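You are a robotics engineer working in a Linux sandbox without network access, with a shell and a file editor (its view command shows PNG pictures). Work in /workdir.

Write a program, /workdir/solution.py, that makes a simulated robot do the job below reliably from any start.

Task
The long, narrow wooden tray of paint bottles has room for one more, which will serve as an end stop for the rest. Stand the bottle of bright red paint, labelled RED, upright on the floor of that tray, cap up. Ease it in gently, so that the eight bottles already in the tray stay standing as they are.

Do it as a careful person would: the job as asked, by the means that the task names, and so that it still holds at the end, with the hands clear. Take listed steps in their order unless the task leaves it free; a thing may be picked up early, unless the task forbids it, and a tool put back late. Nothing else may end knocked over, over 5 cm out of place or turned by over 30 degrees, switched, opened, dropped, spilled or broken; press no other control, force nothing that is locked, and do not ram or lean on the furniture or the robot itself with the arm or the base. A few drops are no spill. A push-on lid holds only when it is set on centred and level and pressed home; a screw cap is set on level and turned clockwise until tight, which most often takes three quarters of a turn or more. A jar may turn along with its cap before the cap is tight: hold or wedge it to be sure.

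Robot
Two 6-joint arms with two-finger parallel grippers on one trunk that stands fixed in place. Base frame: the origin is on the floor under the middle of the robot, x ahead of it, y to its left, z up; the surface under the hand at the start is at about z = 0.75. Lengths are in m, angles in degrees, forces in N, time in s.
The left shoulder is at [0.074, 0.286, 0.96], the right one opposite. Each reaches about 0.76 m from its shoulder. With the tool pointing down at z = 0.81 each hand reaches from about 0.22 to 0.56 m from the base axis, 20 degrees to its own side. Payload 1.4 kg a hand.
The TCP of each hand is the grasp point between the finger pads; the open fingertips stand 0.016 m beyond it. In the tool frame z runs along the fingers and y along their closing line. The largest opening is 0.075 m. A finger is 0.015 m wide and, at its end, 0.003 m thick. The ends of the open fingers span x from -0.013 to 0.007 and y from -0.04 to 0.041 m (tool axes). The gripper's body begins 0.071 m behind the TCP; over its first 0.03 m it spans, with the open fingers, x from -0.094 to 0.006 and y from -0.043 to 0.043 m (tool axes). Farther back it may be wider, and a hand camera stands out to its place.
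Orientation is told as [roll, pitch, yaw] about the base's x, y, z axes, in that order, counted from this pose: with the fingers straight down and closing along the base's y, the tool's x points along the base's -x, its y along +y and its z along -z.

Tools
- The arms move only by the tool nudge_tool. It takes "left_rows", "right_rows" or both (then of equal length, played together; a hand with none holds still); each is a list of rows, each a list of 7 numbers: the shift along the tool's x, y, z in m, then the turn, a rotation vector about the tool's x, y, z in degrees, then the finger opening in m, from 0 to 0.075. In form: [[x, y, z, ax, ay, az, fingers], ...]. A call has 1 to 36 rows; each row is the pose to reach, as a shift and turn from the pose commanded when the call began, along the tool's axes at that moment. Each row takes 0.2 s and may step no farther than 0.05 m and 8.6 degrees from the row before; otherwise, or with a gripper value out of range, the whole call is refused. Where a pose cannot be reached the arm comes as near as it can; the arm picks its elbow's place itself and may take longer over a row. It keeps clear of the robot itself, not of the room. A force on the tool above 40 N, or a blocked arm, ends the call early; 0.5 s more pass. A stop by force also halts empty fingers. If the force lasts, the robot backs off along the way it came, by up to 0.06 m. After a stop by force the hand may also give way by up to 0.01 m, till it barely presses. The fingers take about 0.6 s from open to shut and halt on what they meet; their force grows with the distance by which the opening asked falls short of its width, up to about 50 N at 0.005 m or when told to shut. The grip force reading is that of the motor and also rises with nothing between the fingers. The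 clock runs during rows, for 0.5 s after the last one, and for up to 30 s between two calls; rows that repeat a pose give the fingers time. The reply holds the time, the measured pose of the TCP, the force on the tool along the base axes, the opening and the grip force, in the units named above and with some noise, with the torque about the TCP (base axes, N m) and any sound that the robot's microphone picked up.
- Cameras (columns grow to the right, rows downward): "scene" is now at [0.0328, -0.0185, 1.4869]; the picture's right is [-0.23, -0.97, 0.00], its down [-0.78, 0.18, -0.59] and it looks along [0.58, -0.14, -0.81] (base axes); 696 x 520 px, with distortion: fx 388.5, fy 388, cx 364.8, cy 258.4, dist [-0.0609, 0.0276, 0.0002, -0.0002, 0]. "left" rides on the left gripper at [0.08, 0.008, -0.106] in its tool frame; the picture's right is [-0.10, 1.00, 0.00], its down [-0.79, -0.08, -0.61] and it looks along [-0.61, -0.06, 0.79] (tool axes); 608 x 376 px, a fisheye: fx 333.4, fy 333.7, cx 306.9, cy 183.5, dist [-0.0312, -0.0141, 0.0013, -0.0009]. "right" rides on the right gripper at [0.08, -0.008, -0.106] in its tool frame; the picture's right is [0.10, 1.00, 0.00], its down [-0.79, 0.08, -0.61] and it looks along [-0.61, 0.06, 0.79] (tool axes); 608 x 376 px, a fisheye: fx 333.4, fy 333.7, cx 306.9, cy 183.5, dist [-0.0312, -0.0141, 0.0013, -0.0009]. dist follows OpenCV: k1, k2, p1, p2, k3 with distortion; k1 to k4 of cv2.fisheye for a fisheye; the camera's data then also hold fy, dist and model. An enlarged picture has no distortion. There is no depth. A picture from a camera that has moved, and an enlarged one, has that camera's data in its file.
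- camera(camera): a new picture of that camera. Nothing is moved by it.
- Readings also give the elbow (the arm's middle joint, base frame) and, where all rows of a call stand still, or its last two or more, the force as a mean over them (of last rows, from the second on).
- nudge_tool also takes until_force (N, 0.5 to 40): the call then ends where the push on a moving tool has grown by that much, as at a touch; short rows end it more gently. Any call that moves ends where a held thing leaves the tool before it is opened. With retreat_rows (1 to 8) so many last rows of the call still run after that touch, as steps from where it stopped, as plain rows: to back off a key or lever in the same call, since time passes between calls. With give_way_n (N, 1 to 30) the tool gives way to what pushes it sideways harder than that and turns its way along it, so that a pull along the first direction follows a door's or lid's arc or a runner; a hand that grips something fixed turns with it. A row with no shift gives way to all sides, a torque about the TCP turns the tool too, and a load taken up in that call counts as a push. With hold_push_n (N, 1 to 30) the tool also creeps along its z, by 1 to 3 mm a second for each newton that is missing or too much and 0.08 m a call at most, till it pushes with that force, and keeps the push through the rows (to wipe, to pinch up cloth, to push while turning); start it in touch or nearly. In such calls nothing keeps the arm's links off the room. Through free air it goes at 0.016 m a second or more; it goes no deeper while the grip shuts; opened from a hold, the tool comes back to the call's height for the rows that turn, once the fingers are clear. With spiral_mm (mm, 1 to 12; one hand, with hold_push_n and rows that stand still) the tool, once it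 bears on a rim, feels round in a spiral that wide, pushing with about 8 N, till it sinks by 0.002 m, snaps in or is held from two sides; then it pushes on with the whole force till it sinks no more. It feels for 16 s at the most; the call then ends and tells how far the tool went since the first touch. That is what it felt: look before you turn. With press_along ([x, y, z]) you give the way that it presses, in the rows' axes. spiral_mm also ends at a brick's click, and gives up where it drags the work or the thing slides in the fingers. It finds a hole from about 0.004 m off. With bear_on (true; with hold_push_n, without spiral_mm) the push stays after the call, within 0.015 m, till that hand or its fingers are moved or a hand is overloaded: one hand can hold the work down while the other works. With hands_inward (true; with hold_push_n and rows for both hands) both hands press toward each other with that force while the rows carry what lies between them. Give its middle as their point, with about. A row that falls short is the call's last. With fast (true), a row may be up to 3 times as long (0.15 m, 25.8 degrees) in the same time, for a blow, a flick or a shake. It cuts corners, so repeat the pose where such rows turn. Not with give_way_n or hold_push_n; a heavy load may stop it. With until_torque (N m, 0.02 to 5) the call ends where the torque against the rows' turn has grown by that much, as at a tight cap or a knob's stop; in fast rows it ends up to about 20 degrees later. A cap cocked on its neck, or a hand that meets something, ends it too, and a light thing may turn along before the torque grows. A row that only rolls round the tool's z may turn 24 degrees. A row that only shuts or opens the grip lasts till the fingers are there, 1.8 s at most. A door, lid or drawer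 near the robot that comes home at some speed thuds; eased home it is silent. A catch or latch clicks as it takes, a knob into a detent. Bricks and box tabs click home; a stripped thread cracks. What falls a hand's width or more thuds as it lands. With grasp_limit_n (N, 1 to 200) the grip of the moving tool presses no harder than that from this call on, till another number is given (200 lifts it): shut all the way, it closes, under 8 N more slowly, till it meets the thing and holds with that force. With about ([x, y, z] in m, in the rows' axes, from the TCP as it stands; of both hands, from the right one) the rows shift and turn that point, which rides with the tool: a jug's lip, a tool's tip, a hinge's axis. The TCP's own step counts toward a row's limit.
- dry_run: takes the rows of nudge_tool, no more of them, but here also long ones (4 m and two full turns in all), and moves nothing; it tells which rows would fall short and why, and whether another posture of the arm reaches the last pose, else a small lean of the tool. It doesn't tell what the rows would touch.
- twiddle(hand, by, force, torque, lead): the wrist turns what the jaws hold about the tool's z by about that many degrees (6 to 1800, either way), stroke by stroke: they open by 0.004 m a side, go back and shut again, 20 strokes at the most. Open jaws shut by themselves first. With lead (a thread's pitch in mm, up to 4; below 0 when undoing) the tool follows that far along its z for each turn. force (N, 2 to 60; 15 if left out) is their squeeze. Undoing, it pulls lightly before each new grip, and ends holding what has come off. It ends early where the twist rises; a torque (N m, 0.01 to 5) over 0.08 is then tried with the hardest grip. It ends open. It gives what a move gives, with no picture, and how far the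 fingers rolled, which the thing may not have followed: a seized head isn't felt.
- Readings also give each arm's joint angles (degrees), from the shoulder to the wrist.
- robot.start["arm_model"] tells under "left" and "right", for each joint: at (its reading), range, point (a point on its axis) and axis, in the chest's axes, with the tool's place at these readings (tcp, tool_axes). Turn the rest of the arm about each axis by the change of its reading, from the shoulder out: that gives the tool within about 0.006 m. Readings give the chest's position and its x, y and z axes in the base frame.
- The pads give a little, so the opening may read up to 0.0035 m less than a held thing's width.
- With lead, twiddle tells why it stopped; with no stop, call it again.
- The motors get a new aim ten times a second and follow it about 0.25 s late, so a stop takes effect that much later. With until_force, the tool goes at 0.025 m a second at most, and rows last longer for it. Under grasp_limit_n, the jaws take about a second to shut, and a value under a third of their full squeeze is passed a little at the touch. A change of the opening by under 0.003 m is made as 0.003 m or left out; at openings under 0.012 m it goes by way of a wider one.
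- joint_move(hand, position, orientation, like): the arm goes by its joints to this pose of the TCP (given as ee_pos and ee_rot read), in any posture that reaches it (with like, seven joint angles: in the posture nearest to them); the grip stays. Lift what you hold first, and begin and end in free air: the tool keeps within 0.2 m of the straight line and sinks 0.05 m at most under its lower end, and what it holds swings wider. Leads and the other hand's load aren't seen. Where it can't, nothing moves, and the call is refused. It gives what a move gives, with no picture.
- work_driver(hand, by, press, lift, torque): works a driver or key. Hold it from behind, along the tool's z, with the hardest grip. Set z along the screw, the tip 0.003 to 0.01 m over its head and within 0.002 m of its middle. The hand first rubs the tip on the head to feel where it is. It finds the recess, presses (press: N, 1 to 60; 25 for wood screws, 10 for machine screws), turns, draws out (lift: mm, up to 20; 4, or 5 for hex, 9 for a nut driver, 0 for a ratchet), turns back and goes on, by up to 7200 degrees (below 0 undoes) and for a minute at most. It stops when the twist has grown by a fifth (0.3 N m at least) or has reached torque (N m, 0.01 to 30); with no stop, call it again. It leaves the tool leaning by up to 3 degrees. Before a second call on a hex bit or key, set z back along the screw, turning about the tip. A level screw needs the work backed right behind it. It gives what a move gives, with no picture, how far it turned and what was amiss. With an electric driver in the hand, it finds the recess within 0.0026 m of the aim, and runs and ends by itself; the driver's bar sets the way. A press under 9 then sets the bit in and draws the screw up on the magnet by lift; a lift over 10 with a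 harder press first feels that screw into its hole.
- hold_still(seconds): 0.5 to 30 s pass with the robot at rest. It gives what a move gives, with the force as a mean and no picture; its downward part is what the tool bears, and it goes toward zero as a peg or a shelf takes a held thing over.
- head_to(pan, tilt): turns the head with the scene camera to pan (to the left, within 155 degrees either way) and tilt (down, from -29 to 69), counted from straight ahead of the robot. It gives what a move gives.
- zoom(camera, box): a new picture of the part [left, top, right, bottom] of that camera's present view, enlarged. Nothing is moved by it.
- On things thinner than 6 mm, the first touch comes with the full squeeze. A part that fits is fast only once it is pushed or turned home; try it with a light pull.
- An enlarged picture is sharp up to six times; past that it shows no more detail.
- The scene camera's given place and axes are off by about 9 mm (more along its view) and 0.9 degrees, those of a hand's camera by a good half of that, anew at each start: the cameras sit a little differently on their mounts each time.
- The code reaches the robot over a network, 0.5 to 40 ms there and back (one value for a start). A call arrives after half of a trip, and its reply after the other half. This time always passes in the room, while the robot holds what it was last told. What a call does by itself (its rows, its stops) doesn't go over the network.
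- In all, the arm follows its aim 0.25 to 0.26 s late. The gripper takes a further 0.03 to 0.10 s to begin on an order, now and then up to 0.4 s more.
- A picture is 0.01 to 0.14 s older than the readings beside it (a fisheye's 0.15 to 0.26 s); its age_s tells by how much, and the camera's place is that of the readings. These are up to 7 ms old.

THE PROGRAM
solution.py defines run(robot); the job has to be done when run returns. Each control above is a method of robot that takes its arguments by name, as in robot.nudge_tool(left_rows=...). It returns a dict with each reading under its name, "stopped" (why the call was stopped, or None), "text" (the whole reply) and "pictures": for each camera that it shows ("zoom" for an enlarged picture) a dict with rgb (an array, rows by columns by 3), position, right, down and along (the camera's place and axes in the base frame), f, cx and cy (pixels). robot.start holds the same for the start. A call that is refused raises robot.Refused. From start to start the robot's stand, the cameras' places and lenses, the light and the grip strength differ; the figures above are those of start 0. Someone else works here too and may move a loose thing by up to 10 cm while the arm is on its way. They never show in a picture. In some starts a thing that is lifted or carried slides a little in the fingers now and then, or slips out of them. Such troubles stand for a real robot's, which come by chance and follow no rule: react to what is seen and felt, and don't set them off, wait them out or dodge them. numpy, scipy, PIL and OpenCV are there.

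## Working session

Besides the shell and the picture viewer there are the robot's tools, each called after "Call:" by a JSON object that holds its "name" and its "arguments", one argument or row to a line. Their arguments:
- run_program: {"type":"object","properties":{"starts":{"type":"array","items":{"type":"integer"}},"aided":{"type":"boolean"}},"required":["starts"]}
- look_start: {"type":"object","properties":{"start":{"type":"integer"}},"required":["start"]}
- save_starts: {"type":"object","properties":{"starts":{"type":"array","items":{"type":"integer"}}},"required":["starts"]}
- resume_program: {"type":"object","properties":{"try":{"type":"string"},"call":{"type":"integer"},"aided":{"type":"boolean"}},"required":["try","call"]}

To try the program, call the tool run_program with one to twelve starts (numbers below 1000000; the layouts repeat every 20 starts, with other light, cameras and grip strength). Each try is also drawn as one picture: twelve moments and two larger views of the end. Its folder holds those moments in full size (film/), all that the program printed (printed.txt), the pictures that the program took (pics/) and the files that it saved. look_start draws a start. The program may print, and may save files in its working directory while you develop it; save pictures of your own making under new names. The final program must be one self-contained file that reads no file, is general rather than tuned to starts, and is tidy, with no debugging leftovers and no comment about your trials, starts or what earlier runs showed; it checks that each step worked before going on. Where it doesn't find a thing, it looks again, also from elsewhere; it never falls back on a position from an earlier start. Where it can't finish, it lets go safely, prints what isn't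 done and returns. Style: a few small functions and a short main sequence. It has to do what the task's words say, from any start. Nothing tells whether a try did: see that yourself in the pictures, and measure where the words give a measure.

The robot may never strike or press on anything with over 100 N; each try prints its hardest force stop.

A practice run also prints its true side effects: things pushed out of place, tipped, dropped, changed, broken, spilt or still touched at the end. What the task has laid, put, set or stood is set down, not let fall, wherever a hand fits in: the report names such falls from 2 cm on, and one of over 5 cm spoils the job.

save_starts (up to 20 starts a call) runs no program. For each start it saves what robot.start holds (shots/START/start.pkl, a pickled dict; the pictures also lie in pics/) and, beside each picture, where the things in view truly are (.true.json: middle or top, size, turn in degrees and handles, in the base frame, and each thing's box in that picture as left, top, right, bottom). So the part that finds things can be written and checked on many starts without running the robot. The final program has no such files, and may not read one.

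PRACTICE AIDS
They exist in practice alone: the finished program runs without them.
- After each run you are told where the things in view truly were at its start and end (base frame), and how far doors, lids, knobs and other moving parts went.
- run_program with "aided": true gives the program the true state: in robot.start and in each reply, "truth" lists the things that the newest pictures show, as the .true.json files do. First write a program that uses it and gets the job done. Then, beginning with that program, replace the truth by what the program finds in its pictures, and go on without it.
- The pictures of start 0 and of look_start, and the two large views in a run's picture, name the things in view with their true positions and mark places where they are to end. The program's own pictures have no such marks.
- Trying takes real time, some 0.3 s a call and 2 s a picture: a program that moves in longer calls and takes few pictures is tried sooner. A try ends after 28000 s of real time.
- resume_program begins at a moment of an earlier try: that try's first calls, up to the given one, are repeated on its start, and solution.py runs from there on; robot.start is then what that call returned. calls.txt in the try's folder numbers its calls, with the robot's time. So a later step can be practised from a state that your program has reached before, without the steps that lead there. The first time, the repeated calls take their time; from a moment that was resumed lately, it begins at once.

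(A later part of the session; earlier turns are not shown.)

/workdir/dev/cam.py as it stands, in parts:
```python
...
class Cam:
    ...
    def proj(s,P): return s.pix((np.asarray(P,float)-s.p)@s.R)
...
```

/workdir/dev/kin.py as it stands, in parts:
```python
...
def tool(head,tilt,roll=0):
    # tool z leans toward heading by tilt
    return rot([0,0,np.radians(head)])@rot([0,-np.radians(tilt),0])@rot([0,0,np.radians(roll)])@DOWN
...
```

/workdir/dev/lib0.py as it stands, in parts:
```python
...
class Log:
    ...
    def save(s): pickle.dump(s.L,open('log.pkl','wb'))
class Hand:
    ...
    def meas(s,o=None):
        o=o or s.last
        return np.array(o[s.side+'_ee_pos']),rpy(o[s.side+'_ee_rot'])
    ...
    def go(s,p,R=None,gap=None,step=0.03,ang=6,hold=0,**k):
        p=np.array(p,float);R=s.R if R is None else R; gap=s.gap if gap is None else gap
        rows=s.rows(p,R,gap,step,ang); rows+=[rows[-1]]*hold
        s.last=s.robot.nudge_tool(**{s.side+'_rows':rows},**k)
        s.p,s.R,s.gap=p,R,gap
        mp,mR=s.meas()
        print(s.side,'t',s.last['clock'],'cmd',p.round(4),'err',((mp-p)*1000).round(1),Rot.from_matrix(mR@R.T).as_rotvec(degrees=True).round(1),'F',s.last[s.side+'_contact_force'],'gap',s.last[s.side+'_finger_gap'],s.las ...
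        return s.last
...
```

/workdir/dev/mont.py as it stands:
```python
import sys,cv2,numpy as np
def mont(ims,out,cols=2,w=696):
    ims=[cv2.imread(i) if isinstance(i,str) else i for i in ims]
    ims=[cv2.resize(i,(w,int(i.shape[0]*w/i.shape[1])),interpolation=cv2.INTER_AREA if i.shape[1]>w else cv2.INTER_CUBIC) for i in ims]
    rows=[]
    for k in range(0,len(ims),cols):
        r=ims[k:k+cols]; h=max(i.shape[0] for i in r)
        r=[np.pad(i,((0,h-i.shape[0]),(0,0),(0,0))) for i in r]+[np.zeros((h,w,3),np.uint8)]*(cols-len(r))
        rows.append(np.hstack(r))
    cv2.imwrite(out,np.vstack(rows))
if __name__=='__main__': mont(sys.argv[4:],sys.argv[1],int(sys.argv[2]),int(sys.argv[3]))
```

View /tmp/a.png

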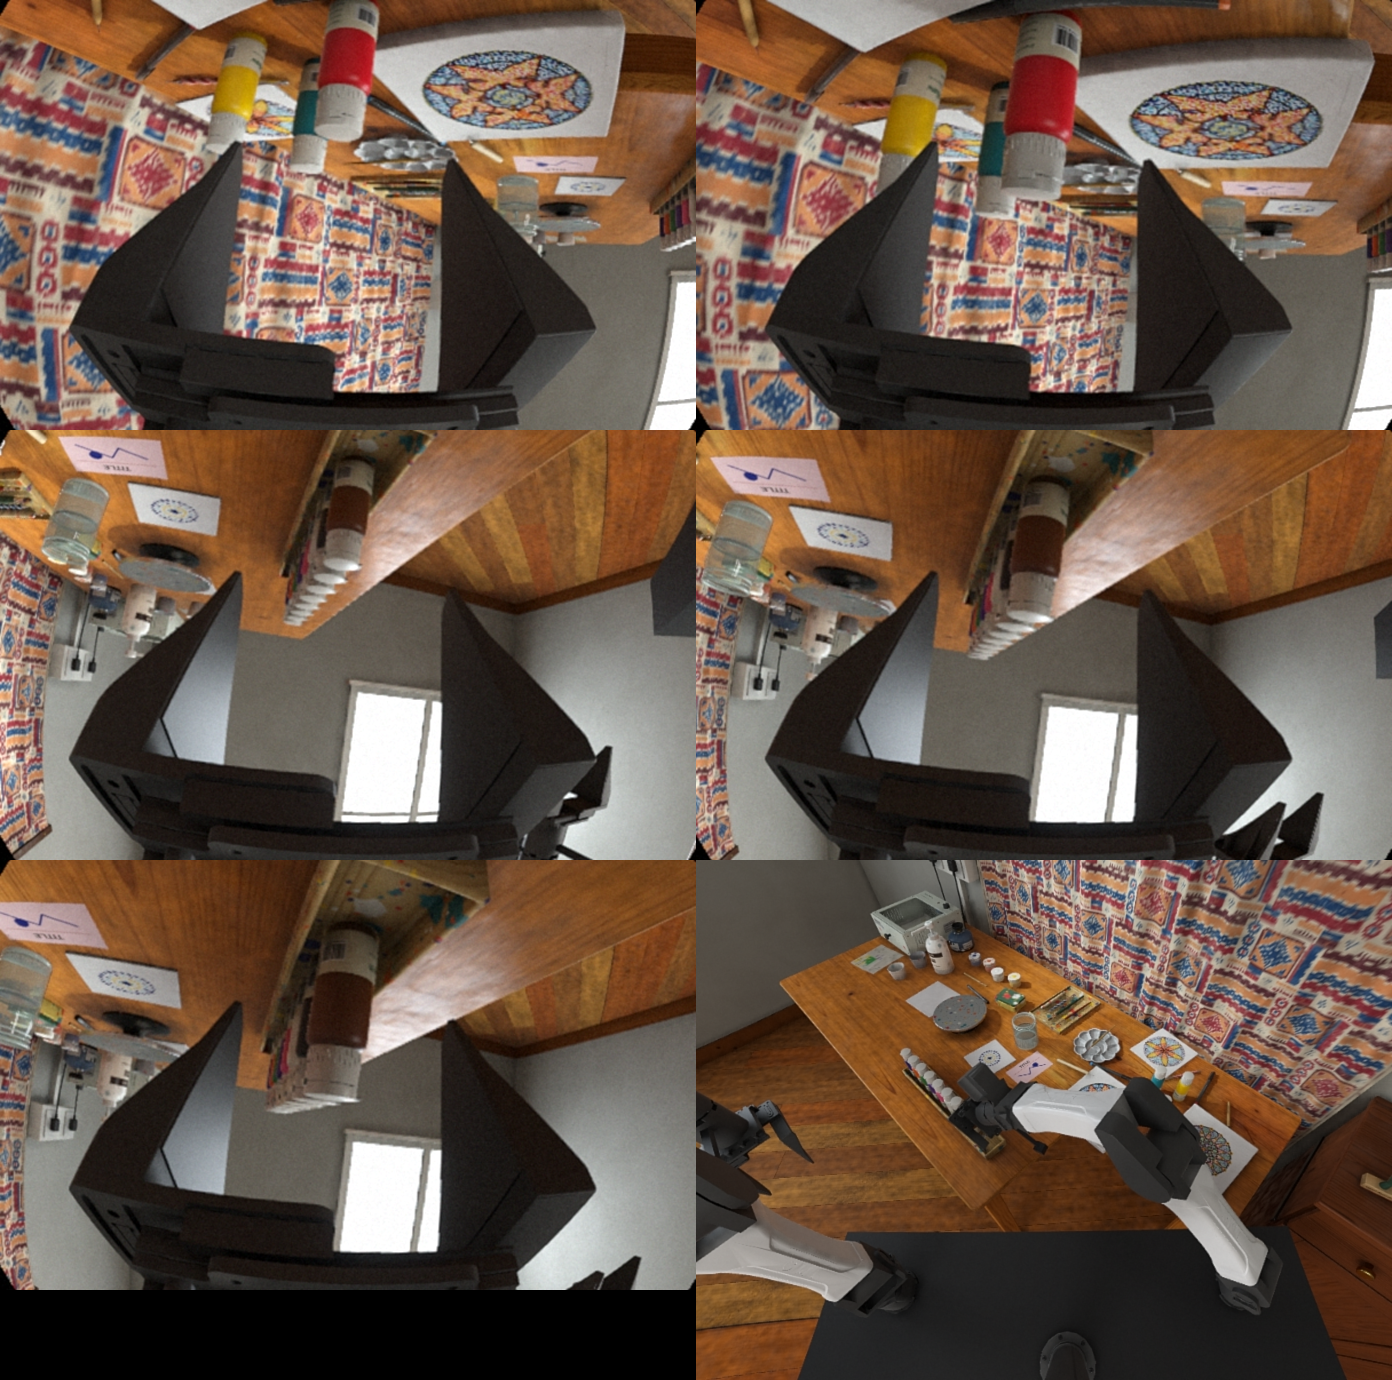

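View /workdir/runs/003_start2/pics/022_zoom.png

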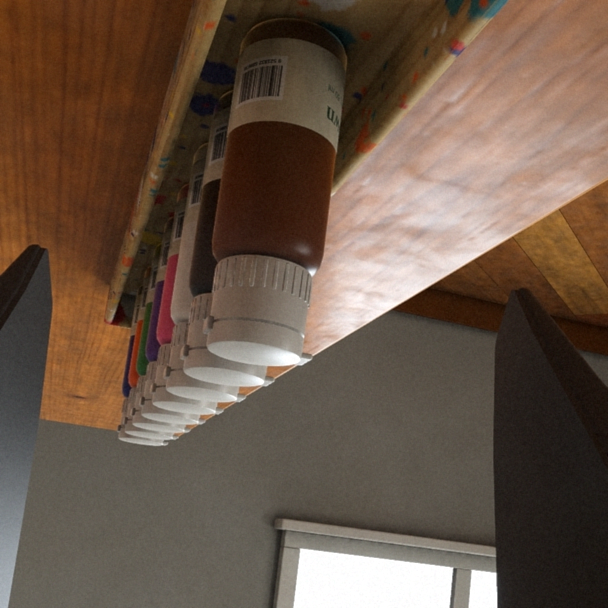

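```bash
cd /workdir; cat > dev/ov.py <<'E'
import sys,pickle
for f in ('kin','cam'): exec(open(f'/workdir/dev/{f}.py').read())
sys.path.insert(0,'/workdir/dev')
from mont import mont
np.set_printoptions(precision=4,suppress=True,linewidth=170)
def circle(c,r,n=40):
    a=np.linspace(0,2*np.pi,n); return np.array(c)+r*np.c_[np.cos(a),np.sin(a),0*a]
def draw(im,uv,col=(0,255,0),s=1):
    cv2.polylines(im,[np.round(((uv+.5)*s-.5)*8).astype(np.int32)],False,col,1,cv2.LINE_AA,3)
def overlay(pic,T,s=1):
    cam=Cam(pic); im=cv2.resize(np.ascontiguousarray(pic['rgb'][...,::-1]),None,fx=s,fy=s,interpolation=cv2.INTER_CUBIC)
    for n,t in T.items():
        if n.endswith('paint bottle'):
            c=np.array(t['centre'])
            for dz,r in((-.043,.0165),(.03,.0165),(.059,.014)):
                P=circle(c+[0,0,dz],r)
                if ((P-cam.p)@cam.R[:,2]>0).all(): draw(im,cam.proj(P),s=s)
        if n=='bottle tray':
            c=np.array(t.get('centre',t.get('top')));u=np.array([-1,-1,0])/2**.5;v=np.array([1,-1,0])/2**.5
            for l,w in((.205,.033),(.198,.026)):
                C=[c*[1,1,0]+[0,0,.776]+a*l*u+b*w*v for a,b in((1,1),(1,-1),(-1,-1),(-1,1),(1,1))]
                P=np.vstack([np.linspace(C[i],C[i+1],30) for i in range(4)])
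                if ((P-cam.p)@cam.R[:,2]>0).all(): draw(im,cam.proj(P),(255,255,0),s=s)
    return im
if __name__=='__main__':
    L=pickle.load(open(sys.argv[1]+'/log.pkl','rb')); T={}
    for n,k,o in L:
        for t in o.get('truth',[]): T.setdefault(t['name'],t)
    ims=[]
    for n,k,o in L[1:]:
        for c,p in o.get('pictures',{}).items():
            ims.append(overlay(p,T))
    mont([ims[i] for i in map(int,sys.argv[2:])],'/tmp/a.png')
E
python3 dev/ov.py runs/003_start2 1 3 4 5 7 9
```

```text
(no output)
```

View /tmp/a.png

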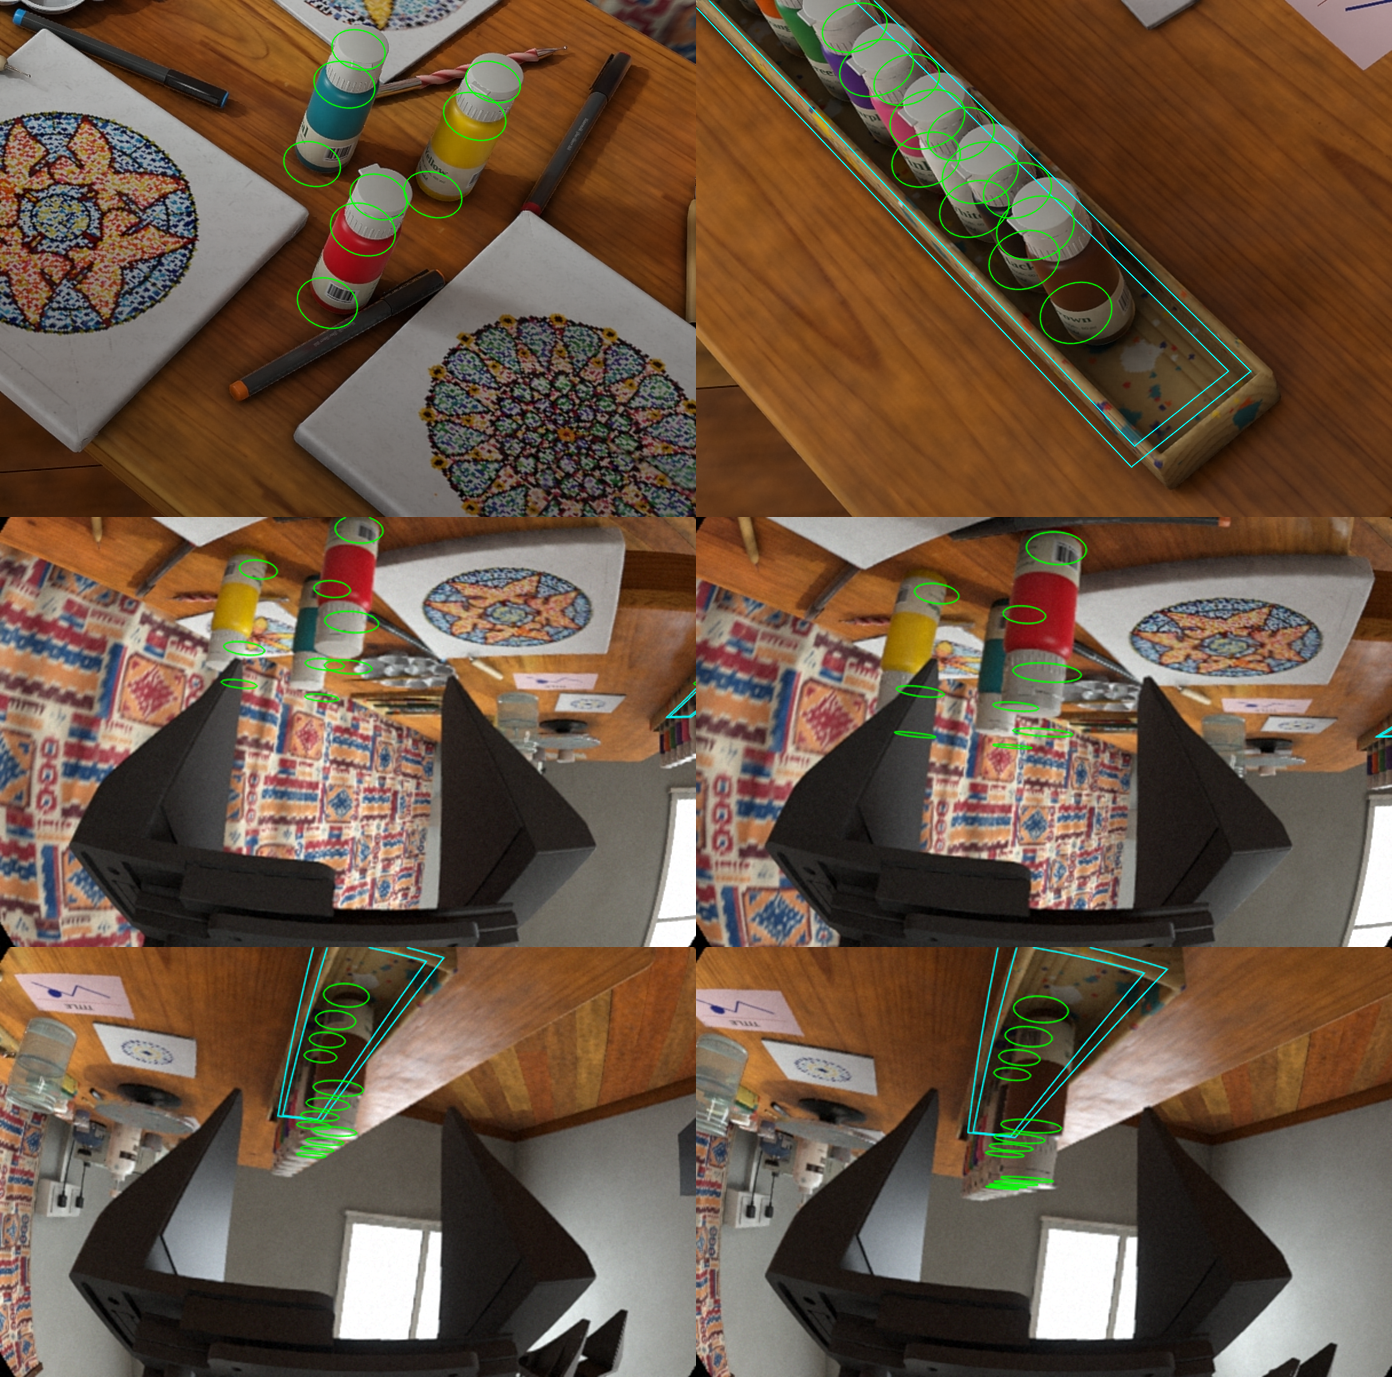

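```bash
cd /workdir; cat > dev/e2.py <<'E'
def run(robot):
    robot=Log(robot)
    try: main(robot)
    finally: robot.save()
def main(robot):
    T={}
    def look(c='right'):
        o=robot.camera(camera=c)
        for t in o['truth']: T[t['name']]=t
        t={t['name']:t for t in o['truth']}.get('red paint bottle')
        if t: print('   red',t['centre'],t['tilt'],t['yaw'],'rel',((np.array(t['centre'])-R.meas(o if 'right_ee_pos' in o else None)[0])*1000).round(1))
        return o
    for t in robot.start['truth']: T[t['name']]=t
    L=Hand(robot,'left');R=Hand(robot,'right')
    L.go([L.p[0],L.p[1],1.0])
    L.go([.22,.50,1.0],tool(50,0))
    R.go([R.p[0],R.p[1],1.02])
    R.go([.25,-.47,1.02],tool(-30,0))
    robot.head_to(pan=0,tilt=58)
    o=look('scene')
    cam=Cam(o['pictures']['scene'])
    for n,h in (('red paint bottle',60),('white paint bottle',120),('brown paint bottle',60)):
        c=cam.proj(T[n]['centre'])
        z=robot.zoom(camera='scene',box=[int(c[0]-h),int(c[1]-h*.75),int(c[0]+h),int(c[1]+h*.75)])
    b=np.array(T['red paint bottle']['centre'])
    head=np.degrees(np.arctan2(b[1]+.3,b[0]-.06))
    Rt=tool(head,42); f=np.array([np.cos(np.radians(head)),np.sin(np.radians(head)),0])
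    R.go([b[0]-.12,b[1],.98],tool(head,20))
    R.go(b+[0,0,.06]-f*.12,Rt)
    look()
    b=np.array(T['red paint bottle']['centre'])
    R.go(b+[0,0,.025]-f*.06,Rt)
    look()
    b=np.array(T['red paint bottle']['centre'])
    R.go(b+[0,0,.012],Rt,step=.015)
    look()
    R.go(R.p,gap=0,hold=1)
    look()
    R.go(R.p+[0,0,.04],step=.015)
    look()
    c=np.array(T['brown paint bottle']['centre'])+np.array([-1,-1,0])*.036
    head=np.degrees(np.arctan2(c[1]+.3,c[0]-.06))
    Rt=tool(head,42);f=np.array([np.cos(np.radians(head)),np.sin(np.radians(head)),0])
    R.go((R.p+c)/2*[1,1,0]+[0.02,0,.85],tool(head/2,42))
    look()
    R.go(c+[0,0,.055]+[0.03,-0.04,0],Rt)
    look()
    R.go(c+[0,0,.055],Rt,step=.015)
    for i in range(2):
        look()
        e=c+[0,0,.035]-T['red paint bottle']['centre']
        R.go(R.p+e,step=.01)
    look(); look('scene')
    R.go(R.p+[0,0,-.025],step=.008)
    look()
    for i in range(4):
        R.go(R.p+[0,0,-.004],hold=2)
        look()
    R.go(R.p,gap=.06,hold=2)
    look()
    R.go(R.p-f*.06+[0,0,.03],step=.015)
    look()
    R.go([.3,-.15,.95],tool(20,30))
    o=look('scene')
    c=cam.proj(T['brown paint bottle']['centre']);h=60
    z=robot.zoom(camera='scene',box=[int(c[0]-h),int(c[1]-h*.75),int(c[0]+h),int(c[1]+h*.75)])
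E
cat dev/kin.py dev/cam.py dev/lib0.py dev/e2.py > solution.py
```

```text
(no output)
```

Call:
{"name": "run_program", "arguments": {
  "starts": [0,1,2,3],
  "aided": true
}}

```text
start 0: the program ran to its end; ended at 35 s after 48 calls; force stops 0; side effects: none; picture: runs/004_start0/film.png
truly, at the start (base frame, m): red paint bottle middle [0.44, -0.359, 0.793], turned 111.0 degrees; brown paint flip lid middle [0.415, 0.133, 0.849], turned to -0.0 degrees (shut 0.0, open 150.0); brown paint bottle cap middle [0.416, 0.133, 0.836], turned -135.0 degrees; black paint flip lid middle [0.444, 0.162, 0.849], turned to -0.0 degrees (shut 0.0, open 150.0); brown paint bottle middle [0.416, 0.133, 0.797], turned -135.0 degrees; black paint bottle cap middle [0.445, 0.162, 0.836], turned -135.0 degrees; black paint bottle middle [0.445, 0.162, 0.797], turned -135.0 degrees; white paint flip lid middle [0.473, 0.191, 0.849], turned to -0.0 degrees (shut 0.0, open 150.0); white paint bottle cap middle [0.474, 0.191, 0.836], turned -135.0 degrees; white paint bottle middle [0.474, 0.191, 0.797], turned -135.0 degrees; red paint flip lid middle [0.441, -0.359, 0.845], turned to -0.0 degrees (shut 0.0, open 150.0); pink paint bottle cap middle [0.503, 0.22, 0.836], turned -135.0 degrees; red paint bottle cap middle [0.44, -0.359, 0.832], turned 111.0 degrees; butterfly painting middle [0.484, -0.205, 0.758], turned -135.0 degrees; pink paint bottle middle [0.503, 0.22, 0.797], turned -135.0 degrees; bottle tray middle [0.495, 0.212, 0.763], turned -135.0 degrees
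truly, at the end (base frame, m): red paint bottle middle [0.384, 0.098, 0.797], turned 170.0 degrees; butterfly painting middle [0.484, -0.205, 0.758], turned -135.0 degrees; red paint flip lid middle [0.384, 0.099, 0.849], turned to -0.0 degrees (shut 0.0, open 150.0); red paint bottle cap middle [0.384, 0.098, 0.836], turned 170.0 degrees; orange-tipped pen middle [0.404, -0.35, 0.755], turned 121.0 degrees; brown paint flip lid middle [0.416, 0.133, 0.849], turned to -0.0 degrees (shut 0.0, open 150.0); brown paint bottle cap middle [0.416, 0.133, 0.836], turned -135.0 degrees; brown paint bottle middle [0.416, 0.133, 0.797], turned -135.0 degrees; teal paint flip lid middle [0.536, -0.365, 0.845], turned to -0.0 degrees (shut 0.0, open 150.0); teal paint bottle cap middle [0.537, -0.365, 0.832], turned 143.0 degrees; orange-tipped pen cap middle [0.434, -0.397, 0.755], turned 121.0 degrees; black paint flip lid middle [0.444, 0.162, 0.849], turned to -0.0 degrees (shut 0.0, open 150.0); black paint bottle cap middle [0.445, 0.162, 0.836], turned -135.0 degrees; teal paint bottle middle [0.537, -0.365, 0.793], turned 143.0 degrees; rose window painting middle [0.344, -0.459, 0.758], turned -138.0 degrees; yellow paint flip lid middle [0.515, -0.432, 0.845], turned to -0.0 degrees (shut 0.0, open 150.0)
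truly, parts that move: brown paint flip lid turns from 0 (shut) to 150 (open) degrees: -0 at the start, -0 to -0 on the way, -0 at the end; black paint flip lid turns from 0 (shut) to 150 (open) degrees: -0 at the start, -0 to -0 on the way, -0 at the end; white paint flip lid turns from 0 (shut) to 150 (open) degrees: -0 at the start, -0 to -0 on the way, -0 at the end; red paint flip lid turns from 0 (shut) to 150 (open) degrees: -0 at the start, -0 to -0 on the way, -0 at the end; teal paint flip lid turns from 0 (shut) to 150 (open) degrees: -0 at the start, -0 to -0 on the way, -0 at the end; yellow paint flip lid turns from 0 (shut) to 150 (open) degrees: -0 at the start, -0 to -0 on the way, -0 at the end; card drawer slides from 0 (shut) to 240 (open) mm: 0 at the start, 0 to 0 on the way, 0 at the end; pink paint flip lid turns from 0 (shut) to 150 (open) degrees: -0 at the start, -0 to -0 on the way, -0 at the end
-0.6, 0.2, -3.8] gap 0.0292 50.3 None []
   red [0.436, -0.36, 0.825] 1 110.0 rel [  3.1  -1.4 -11.8]
right t 19.4 cmd [ 0.43  -0.131  0.85 ] err [-3.7 -1.4 -1. ] [-0.1  0.5 -0.1] F [-5.3, -2.7, -1.2] gap 0.0292 49.6 None []
   red [0.429, -0.125, 0.838] 0 144.0 rel [  2.7   7.4 -11. ]
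right t 21.3 cmd [0.41  0.057 0.852] err [-0.6 -3.9 -1. ] [-0.5  0.4 -0.7] F [-5.9, -5.6, 0.2] gap 0.0292 49.7 None []
   red [0.41, 0.064, 0.837] 1 169.0 rel [  0.6  10.9 -14. ]
right t 22.7 cmd [0.38  0.097 0.852] err [-0.8 -3.  -0.9] [-0.2  0.2  0.3] F [-3.9, -4.9, -0.7] gap 0.0292 50.0 None []
   red [0.379, 0.105, 0.837] 1 170.0 rel [ -0.2  11.  -14.1]
right t 23.4 cmd [0.381 0.089 0.847] err [-2.8  0.1 -1.6] [-0.5  0.5  0.1] F [2.0, 1.3, 0.1] gap 0.0292 49.8 None []
   red [0.376, 0.101, 0.831] 1 170.0 rel [ -2.2  11.9 -14.4]
right t 24.1 cmd [0.385 0.085 0.848] err [-2.5 -0.9 -3.5] [-0.7  0.4 -0.2] F [0.8, 3.1, -1.2] gap 0.0292 50.2 None []
   red [0.381, 0.096, 0.83] 1 170.0 rel [ -1.5  11.9 -14.5]
   red [0.381, 0.096, 0.83] 1 170.0 rel [ -1.5  11.9 -14.5]
right t 25.5 cmd [0.385 0.085 0.823] err [-2.1 -0.6  1.8] [-0.4  0.2 -0.2] F [-1.8, -2.3, 0.6] gap 0.0292 49.8 None []
   red [0.382, 0.096, 0.811] 1 170.0 rel [ -0.9  11.6 -13.8]
right t 26.6 cmd [0.385 0.085 0.819] err [-2.   0.   2.3] [-0.3  0.1 -0.2] F [0.2, -0.4, 1.4] gap 0.0292 50.6 None []
   red [0.382, 0.097, 0.807] 1 170.0 rel [ -1.   12.  -14.3]
right t 27.7 cmd [0.385 0.085 0.815] err [-1.9 -0.1  1.8] [-0.4  0.2 -0.2] F [-1.1, 0.7, 1.2] gap 0.0292 50.0 None []
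   red [0.382, 0.097, 0.802] 1 170.0 rel [ -1.1  12.1 -14.8]
right t 28.8 cmd [0.385 0.085 0.811] err [-1.3  0.4  2.1] [-0.3  0.1 -0.2] F [-0.5, 0.1, 0.6] gap 0.0292 50.1 None []
   red [0.383, 0.098, 0.799] 1 170.0 rel [ -0.7  12.6 -14.1]
right t 29.9 cmd [0.385 0.085 0.807] err [-0.8  1.1  4.3] [ 0.  -0.1 -0.2] F [-0.3, -0.4, 1.8] gap 0.0292 50.5 None []
   red [0.383, 0.098, 0.797] 1 170.0 rel [ -1.2  11.9 -14.3]
right t 31.3 cmd [0.385 0.085 0.807] err [-0.6  1.6  4.5] [ 0.2 -0.4  0. ] F [-0.8, 0.5, 1.4] gap 0.0603 0.1 None []
   red [0.384, 0.098, 0.797] 0 170.0 rel [ -0.4  11.4 -14.5]
right t 32.8 cmd [0.3473 0.0383 0.837 ] err [-0.1 -0.6 -5.5] [-0.6  0.3  0. ] F [2.4, 3.1, -0.9] gap 0.0603 0.0 None []
   red [0.384, 0.098, 0.797] 0 170.0 rel [ 36.8  60.3 -34.5]
right t 35.1 cmd [ 0.3  -0.15  0.95] err [-1.9 -1.5 -3.5] [-0.3  0.4  0.5] F [2.6, 2.7, -0.4] gap 0.0603 0.0 None []
   red [0.384, 0.098, 0.797] 0 170.0 rel [  85.9  249.5 -149.5]

start 1: the program ran to its end; ended at 36 s after 48 calls; force stops 0; side effects: paint red tipped; canvas butterfly was pushed out of place; dotter long was pushed out of place; card spoilt was pushed out of place; picture: runs/004_start1/film.png
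truly, at the start (base frame, m): red paint bottle middle [0.476, -0.324, 0.793], turned 111.0 degrees; bottle tray top [0.53, 0.247, 0.754], turned -135.0 degrees; brown paint flip lid middle [0.451, 0.169, 0.849], turned to -0.0 degrees (shut 0.0, open 150.0); brown paint bottle cap middle [0.451, 0.168, 0.836], turned -135.0 degrees; black paint flip lid middle [0.48, 0.198, 0.849], turned to -0.0 degrees (shut 0.0, open 150.0); black paint bottle cap middle [0.48, 0.197, 0.836], turned -135.0 degrees; brown paint bottle middle [0.451, 0.168, 0.797], turned -135.0 degrees; white paint flip lid middle [0.509, 0.227, 0.849], turned to -0.0 degrees (shut 0.0, open 150.0); white paint bottle cap middle [0.509, 0.226, 0.836], turned -135.0 degrees; black paint bottle middle [0.48, 0.197, 0.797], turned -135.0 degrees; white paint bottle middle [0.509, 0.226, 0.797], turned -135.0 degrees; pink paint flip lid middle [0.538, 0.256, 0.849], turned to -0.0 degrees (shut 0.0, open 150.0); pink paint bottle cap middle [0.538, 0.255, 0.836], turned -135.0 degrees; pink paint bottle middle [0.538, 0.255, 0.797], turned -135.0 degrees; purple paint flip lid middle [0.567, 0.285, 0.849], turned to -0.0 degrees (shut 0.0, open 150.0); bottle tray middle [0.53, 0.247, 0.763], turned -135.0 degrees
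truly, at the end (base frame, m): red paint bottle middle [0.478, 0.072, 0.765], turned -133.0 degrees; bottle tray top [0.516, 0.265, 0.754], turned -141.0 degrees; orange-tipped pen middle [0.436, -0.316, 0.755], turned 120.0 degrees; red paint bottle cap middle [0.503, 0.042, 0.764], turned -133.0 degrees; red paint flip lid middle [0.512, 0.032, 0.764], turned to -0.0 degrees (shut 0.0, open 150.0); orange-tipped pen cap middle [0.468, -0.362, 0.755], turned 119.0 degrees; teal paint flip lid middle [0.571, -0.33, 0.845], turned to -0.0 degrees (shut 0.0, open 150.0); teal paint bottle cap middle [0.572, -0.33, 0.832], turned 143.0 degrees; rose window painting middle [0.379, -0.424, 0.758], turned -138.0 degrees; butterfly painting middle [0.593, -0.057, 0.758], turned -160.0 degrees; teal paint bottle middle [0.572, -0.33, 0.793], turned 143.0 degrees; yellow paint flip lid middle [0.55, -0.396, 0.845], turned to -0.0 degrees (shut 0.0, open 150.0); yellow paint bottle cap middle [0.55, -0.397, 0.832], turned -178.0 degrees; brown paint flip lid middle [0.429, 0.194, 0.849], turned to -0.0 degrees (shut 0.0, open 150.0); brown paint bottle cap middle [0.429, 0.194, 0.836], turned -141.0 degrees; black paint flip lid middle [0.461, 0.22, 0.849], turned to -0.0 degrees (shut 0.0, open 150.0)
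truly, parts that move: brown paint flip lid turns from 0 (shut) to 150 (open) degrees: -0 at the start, -0 to -0 on the way, -0 at the end; black paint flip lid turns from 0 (shut) to 150 (open) degrees: -0 at the start, -0 to -0 on the way, -0 at the end; white paint flip lid turns from 0 (shut) to 150 (open) degrees: -0 at the start, -0 to -0 on the way, -0 at the end; pink paint flip lid turns from 0 (shut) to 150 (open) degrees: -0 at the start, -0 to -0 on the way, -0 at the end; purple paint flip lid turns from 0 (shut) to 150 (open) degrees: -0 at the start, -0 to -0 on the way, -0 at the end; red paint flip lid turns from 0 (shut) to 150 (open) degrees: -0 at the start, -0 to 0.1 on the way, -0 at the end; teal paint flip lid turns from 0 (shut) to 150 (open) degrees: -0 at the start, -0 to -0 on the way, -0 at the end; yellow paint flip lid turns from 0 (shut) to 150 (open) degrees: -0 at the start, -0 to -0 on the way, -0 at the end
3, -2.6] gap 0.0292 0.4 None []
   red [0.468, -0.325, 0.795] 2 100.0 rel [ -3.5  -0.5 -41.4]
right t 19.8 cmd [ 0.4655 -0.096   0.85  ] err [-2.6 -4.9 -0.5] [-0.4  0.4 -0.2] F [-3.2, -2.9, 0.6] gap 0.0264 58.1 None []
   red [0.463, -0.1, 0.808] 2 128.0 rel [  0.1   0.9 -41.5]
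right t 21.8 cmd [0.445 0.092 0.852] err [ 0.1 -4.3 -0.2] [-0.3  0.3 -0.6] F [-6.7, -6.8, 0.0] gap 0.0264 58.4 None []
   red [0.444, 0.091, 0.808] 2 153.0 rel [ -1.1   3.3 -43.8]
right t 23.1 cmd [0.415 0.132 0.852] err [ 3.2 -8.8 -1. ] [-1.5 -0.5 -0.5] F [-2.6, -4.9, 0.1] gap 0.0264 58.9 None []
   red [0.419, 0.124, 0.806] 3 153.0 rel [  0.8   0.8 -45. ]
right t 24.2 cmd [0.411 0.14  0.878] err [  1.3  -8.4 -11.6] [-1.9  0.3 -0.4] F [-1.3, -2.5, -2.8] gap 0.0264 58.2 None []
   red [0.412, 0.133, 0.821] 4 153.0 rel [ -0.3   1.4 -45.4]
right t 25.1 cmd [0.414 0.139 0.889] err [ -2.2  -5.9 -15.8] [-1.8  0.9 -0.1] F [-1.3, -1.3, -1.6] gap 0.0264 58.1 None []
   red [0.41, 0.135, 0.827] 4 153.0 rel [ -1.8   1.9 -46.2]
   red [0.41, 0.135, 0.827] 4 153.0 rel [ -1.8   1.9 -46.2]
right t 26.5 cmd [0.414 0.139 0.864] err [ 0.5 -1.4  4.7] [-0.4 -0.2 -0.1] F [2.1, 2.2, 1.7] gap 0.0264 58.7 None []
   red [0.414, 0.141, 0.824] 2 153.0 rel [ -0.5   3.4 -44.7]
right t 27.6 cmd [0.414 0.139 0.86 ] err [ 0.8 -1.4  4.2] [-0.4 -0.2 -0.2] F [0.6, -0.1, 1.0] gap 0.0264 58.3 None []
   red [0.414, 0.141, 0.819] 2 153.0 rel [ -0.8   3.4 -45.2]
right t 28.7 cmd [0.414 0.139 0.856] err [2.2 0.3 7.6] [ 0.1 -0.7 -0.2] F [0.1, 1.0, 3.0] gap 0.0264 58.5 None []
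   red [0.416, 0.143, 0.819] 2 153.0 rel [ -0.2   3.7 -44.6]
right t 29.8 cmd [0.414 0.139 0.852] err [ 3.2  1.4 11.5] [ 0.5 -0.9 -0.1] F [-0.8, -0.2, 2.5] gap 0.0264 58.5 None []
   red [0.417, 0.144, 0.819] 1 153.0 rel [ -0.2   3.6 -44.5]
right t 30.9 cmd [0.414 0.139 0.848] err [ 4.   2.9 15. ] [ 0.9 -1.2 -0.1] F [-0.1, 0.2, 3.3] gap 0.0264 58.6 None []
   red [0.418, 0.146, 0.819] 1 153.0 rel [  0.    4.1 -44. ]
right t 32.3 cmd [0.414 0.139 0.848] err [ 3.2  2.  13.1] [ 0.8 -1.2 -0.1] F [-0.3, -0.3, 2.2] gap 0.0604 0.1 None []
   red [0.423, 0.14, 0.818] 9 153.0 rel [  5.8  -1.  -43.1]
right t 33.8 cmd [0.3759 0.0926 0.878 ] err [ 1.6 -1.7 -6.1] [-0.9  0.2 -0.1] F [5.8, 6.3, -0.3] gap 0.0604 0.1 None []
   red [0.478, 0.072, 0.765] 92 -133.0 rel [ 100.5  -18.9 -106.9]
right t 36.1 cmd [ 0.3  -0.15  0.95] err [3.  2.5 1.1] [ 0.1 -0.5  0.4] F [3.9, 4.0, 0.4] gap 0.0604 0.0 None []
   red [0.478, 0.072, 0.765] 92 -133.0 rel [ 175.   219.5 -186.1]

start 2: the program ran to its end; ended at 36 s after 48 calls; force stops 0; side effects: none; picture: runs/004_start2/film.png
truly, at the start (base frame, m): red paint bottle middle [0.476, -0.253, 0.793], turned 111.0 degrees; bottle tray top [0.53, 0.318, 0.754], turned -135.0 degrees; brown paint flip lid middle [0.451, 0.239, 0.849], turned to -0.0 degrees (shut 0.0, open 150.0); rubber stamp middle [0.226, -0.622, 0.913], turned -125.0 degrees; brown paint bottle cap middle [0.451, 0.239, 0.836], turned -135.0 degrees; black paint flip lid middle [0.48, 0.268, 0.849], turned to -0.0 degrees (shut 0.0, open 150.0); black paint bottle cap middle [0.48, 0.268, 0.836], turned -135.0 degrees; brown paint bottle middle [0.451, 0.239, 0.797], turned -135.0 degrees; white paint flip lid middle [0.509, 0.297, 0.849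], turned to -0.0 degrees (shut 0.0, open 150.0); white paint bottle cap middle [0.509, 0.297, 0.836], turned -135.0 degrees; short dotting tool middle [0.496, -0.455, 0.754], turned -17.0 degrees; rose window painting middle [0.379, -0.353, 0.758], turned -138.0 degrees; black paint bottle middle [0.48, 0.268, 0.797], turned -135.0 degrees; pink paint flip lid middle [0.538, 0.326, 0.849], turned to -0.0 degrees (shut 0.0, open 150.0); white paint bottle middle [0.509, 0.297, 0.797], turned -135.0 degrees; pink paint bottle cap middle [0.538, 0.326, 0.836], turned -135.0 degrees
truly, at the end (base frame, m): red paint bottle middle [0.416, 0.203, 0.797], turned 160.0 degrees; orange-tipped pen middle [0.435, -0.246, 0.755], turned 124.0 degrees; rose window painting middle [0.379, -0.353, 0.758], turned -138.0 degrees; butterfly painting middle [0.519, -0.099, 0.758], turned -135.0 degrees; orange-tipped pen cap middle [0.468, -0.291, 0.755], turned 124.0 degrees; teal paint flip lid middle [0.571, -0.259, 0.845], turned to -0.0 degrees (shut 0.0, open 150.0); teal paint bottle cap middle [0.572, -0.259, 0.832], turned 143.0 degrees; yellow paint flip lid middle [0.55, -0.326, 0.845], turned to -0.0 degrees (shut 0.0, open 150.0); yellow paint bottle cap middle [0.55, -0.326, 0.832], turned -178.0 degrees; teal paint bottle middle [0.572, -0.259, 0.793], turned 143.0 degrees; yellow paint bottle middle [0.55, -0.326, 0.793], turned -178.0 degrees; brown paint flip lid middle [0.451, 0.239, 0.849], turned to -0.0 degrees (shut 0.0, open 150.0); black paint flip lid middle [0.48, 0.268, 0.849], turned to -0.0 degrees (shut 0.0, open 150.0); blue-tipped pen cap middle [0.617, -0.189, 0.755], turned 60.0 degrees; brown paint bottle cap middle [0.451, 0.239, 0.836], turned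 -135.0 degrees; black paint bottle cap middle [0.48, 0.268, 0.836], turned -135.0 degrees
truly, parts that move: brown paint flip lid turns from 0 (shut) to 150 (open) degrees: -0 at the start, -0 to -0 on the way, -0 at the end; black paint flip lid turns from 0 (shut) to 150 (open) degrees: -0 at the start, -0 to -0 on the way, -0 at the end; white paint flip lid turns from 0 (shut) to 150 (open) degrees: -0 at the start, -0 to -0 on the way, -0 at the end; pink paint flip lid turns from 0 (shut) to 150 (open) degrees: -0 at the start, -0 to -0 on the way, -0 at the end; yellow paint flip lid turns from 0 (shut) to 150 (open) degrees: -0 at the start, -0 to -0 on the way, -0 at the end; card drawer slides from 0 (shut) to 240 (open) mm: 0 at the start, 0 to 0 on the way, 0 at the end; red paint flip lid turns from 0 (shut) to 150 (open) degrees: -0 at the start, -0 to -0 on the way, -0 at the end; teal paint flip lid turns from 0 (shut) to 150 (open) degrees: -0 at the start, -0 to -0 on the way, -0 at the end
p 0.0292 55.2 None []
   red [0.469, -0.254, 0.821] 2 111.0 rel [-1.4 -0.9 -5.1]
right t 18.9 cmd [ 0.4655 -0.025   0.85  ] err [ -2.1  -3.6 -12.2] [-0.4  0.3  0.1] F [-5.1, -3.1, 0.3] gap 0.0292 55.5 None []
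   red [0.466, -0.035, 0.83] 2 132.0 rel [ 2.6 -6.4 -7.8]
right t 20.9 cmd [0.445 0.163 0.852] err [  0.5  -3.5 -11.3] [-0.3  0.1 -0.9] F [-9.0, -9.3, -0.4] gap 0.0292 55.1 None []
   red [0.451, 0.152, 0.829] 2 159.0 rel [  5.5  -7.5 -11.7]
right t 22.2 cmd [0.415 0.203 0.852] err [ -0.   -3.7 -11. ] [-0.3  0.2  0.1] F [-4.2, -8.0, -0.2] gap 0.0292 54.7 None []
   red [0.421, 0.192, 0.828] 2 160.0 rel [  6.   -7.3 -13. ]
right t 23.2 cmd [0.409 0.214 0.856] err [  0.7  -3.8 -10.9] [-0.3  0.2  0.1] F [-5.4, -8.4, -1.2] gap 0.0292 54.4 None []
   red [0.416, 0.203, 0.831] 2 160.0 rel [  6.3  -7.2 -14.1]
right t 23.9 cmd [0.408 0.214 0.857] err [  1.1  -3.2 -10.7] [-0.3  0.2  0.1] F [-5.0, -7.9, -2.5] gap 0.0292 55.1 None []
   red [0.415, 0.204, 0.832] 2 160.0 rel [  5.9  -6.8 -14.3]
   red [0.415, 0.204, 0.832] 2 160.0 rel [  5.9  -6.8 -14.3]
right t 25.3 cmd [0.408 0.214 0.832] err [ 1.  -2.3 -6.6] [-0.3  0.2  0.1] F [-2.3, -3.9, 1.6] gap 0.0292 55.1 None []
   red [0.416, 0.204, 0.812] 3 160.0 rel [  7.   -7.7 -13.4]
right t 26.4 cmd [0.408 0.214 0.828] err [ 0.8 -2.1 -6. ] [-0.2  0.2  0.1] F [1.2, -0.3, 1.7] gap 0.0292 54.9 None []
   red [0.416, 0.204, 0.808] 2 160.0 rel [  7.2  -7.9 -14. ]
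right t 27.5 cmd [0.408 0.214 0.824] err [ 0.6 -2.2 -7.7] [-0.4  0.3  0.1] F [0.0, -0.8, 0.8] gap 0.0292 54.9 None []
   red [0.415, 0.204, 0.803] 3 160.0 rel [  6.4  -7.8 -13.3]
right t 28.7 cmd [0.408 0.214 0.82 ] err [ 0.8 -1.7 -6.6] [-0.3  0.2  0.1] F [0.4, -0.1, 1.2] gap 0.0292 55.0 None []
   red [0.416, 0.204, 0.8] 2 160.0 rel [  7.2  -8.3 -13.4]
right t 29.8 cmd [0.408 0.214 0.816] err [ 0.9 -1.3 -5. ] [-0.2  0.1  0.1] F [0.6, -0.2, 1.0] gap 0.0292 55.2 None []
   red [0.416, 0.205, 0.797] 2 160.0 rel [  7.1  -7.7 -14. ]
right t 31.1 cmd [0.408 0.214 0.816] err [ 1.6 -0.3 -4.5] [ 0.1 -0.1  0.1] F [1.1, -0.1, 2.2] gap 0.0602 0.1 None []
   red [0.416, 0.203, 0.797] 0 160.0 rel [  6.4 -10.7 -14.5]
right t 32.7 cmd [0.3734 0.165  0.846 ] err [  0.5  -2.4 -17.9] [-0.9  0.5  0.1] F [4.0, 6.6, -1.1] gap 0.0602 0.0 None []
   red [0.416, 0.203, 0.797] 0 160.0 rel [ 42.1  40.4 -31.1]
right t 35.6 cmd [ 0.3  -0.15  0.95] err [ 3.5  2.1 -9.2] [ 0.2 -0.5  0.1] F [2.2, 3.1, 1.3] gap 0.0602 0.1 None []
   red [0.416, 0.203, 0.797] 0 160.0 rel [ 112.5  350.9 -143.8]

start 3: the program crashed; ended at 9 s after 7 calls; force stops 0; side effects: none; picture: runs/004_start3/film.png
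truly, at the start (base frame, m): red paint bottle middle [0.44, -0.359, 0.793], turned 111.0 degrees; bottle tray top [0.495, 0.212, 0.754], turned -135.0 degrees; brown paint flip lid middle [0.416, 0.133, 0.849], turned to -0.0 degrees (shut 0.0, open 150.0); red paint flip lid middle [0.441, -0.359, 0.845], turned to -0.0 degrees (shut 0.0, open 150.0); brown paint bottle cap middle [0.416, 0.133, 0.836], turned -135.0 degrees; red paint bottle cap middle [0.44, -0.359, 0.832], turned 111.0 degrees; black paint flip lid middle [0.445, 0.162, 0.849], turned to -0.0 degrees (shut 0.0, open 150.0); black paint bottle cap middle [0.445, 0.162, 0.836], turned -135.0 degrees; brown paint bottle middle [0.416, 0.133, 0.797], turned -135.0 degrees; orange-tipped pen middle [0.407, -0.349, 0.755], turned 119.0 degrees; teal paint flip lid middle [0.536, -0.365, 0.845], turned to -0.0 degrees (shut 0.0, open 150.0); black paint bottle middle [0.445, 0.162, 0.797], turned -135.0 degrees; white paint flip lid middle [0.474, 0.191, 0.849], turned to -0.0 degrees (shut 0.0, open 150.0); teal paint bottle cap middle [0.536, -0.365, 0.832], turned 143.0 degrees; white paint bottle cap middle [0.474, 0.191, 0.836], turned -135.0 degrees; butterfly painting middle [0.484, -0.205, 0.758], turned -135.0 degrees
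truly, at the end (base frame, m): red paint bottle middle [0.44, -0.359, 0.793], turned 111.0 degrees; rose window painting middle [0.344, -0.459, 0.758], turned -138.0 degrees; red paint flip lid middle [0.441, -0.359, 0.845], turned to -0.0 degrees (shut 0.0, open 150.0); red paint bottle cap middle [0.44, -0.359, 0.832], turned 111.0 degrees; rubber stamp middle [0.191, -0.728, 0.913], turned -125.0 degrees; yellow paint flip lid middle [0.515, -0.432, 0.845], turned to -0.0 degrees (shut 0.0, open 150.0); yellow paint bottle cap middle [0.515, -0.432, 0.832], turned -178.0 degrees; orange-tipped pen cap middle [0.436, -0.397, 0.755], turned 119.0 degrees; orange-tipped pen middle [0.407, -0.349, 0.755], turned 119.0 degrees; short dotting tool middle [0.461, -0.561, 0.754], turned -17.0 degrees; teal paint flip lid middle [0.536, -0.365, 0.845], turned to -0.0 degrees (shut 0.0, open 150.0); yellow paint bottle middle [0.515, -0.432, 0.793], turned -178.0 degrees; teal paint bottle cap middle [0.536, -0.365, 0.832], turned 143.0 degrees; teal paint bottle middle [0.536, -0.365, 0.793], turned 143.0 degrees; red-tipped pen middle [0.54, -0.513, 0.755], turned 143.0 degrees; mount-board title card middle [0.088, -0.795, 0.881], turned -139.0 degrees
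truly, parts that move: brown paint flip lid turns from 0 (shut) to 150 (open) degrees: -0 at the start, -0 to -0 on the way, -0 at the end; red paint flip lid turns from 0 (shut) to 150 (open) degrees: -0 at the start, -0 to -0 on the way, -0 at the end; black paint flip lid turns from 0 (shut) to 150 (open) degrees: -0 at the start, -0 to -0 on the way, -0 at the end; teal paint flip lid turns from 0 (shut) to 150 (open) degrees: -0 at the start, -0 to -0 on the way, -0 at the end; white paint flip lid turns from 0 (shut) to 150 (open) degrees: -0 at the start, -0 to -0 on the way, -0 at the end; yellow paint flip lid turns from 0 (shut) to 150 (open) degrees: -0 at the start, -0 to -0 on the way, -0 at the end; card drawer slides from 0 (shut) to 240 (open) mm: 0 at the start, 0 to 0 on the way, 0 at the end
left t 1.1 cmd [0.3199 0.0907 1.    ] err [-0.6  0.8 -2.5] [ 0.3  0.4 -0.1] F [-3.5, 1.4, -4.0] gap 0.0751 0.1 None []
left t 4.7 cmd [0.22 0.5  1.  ] err [ 0.6 -0.8 -1.9] [0.1 0.2 0.1] F [-3.5, -6.1, -3.6] gap 0.0751 0.1 None []
right t 6.0 cmd [ 0.3826 -0.2702  1.02  ] err [-1.9 -0.5 -5.4] [-0.1  0.1  0.1] F [1.4, 0.0, 0.3] gap 0.0751 0.0 None []
right t 8.2 cmd [ 0.25 -0.47  1.02] err [ 0.7  1.3 -0.6] [-0.1  0.2  0.1] F [3.6, -1.6, 2.7] gap 0.0751 0.0 None []
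   red [0.44, -0.359, 0.793] 0 111.0 rel [ 189.3  109.7 -226.4]
Traceback (most recent call last):
  File "solution.py", line 95, in run
    try: main(robot)
         ~~~~^^^^^^^
  File "solution.py", line 115, in main
    c=cam.proj(T[n]['centre'])
               ~^^^
KeyError: 'white paint bottle'
```

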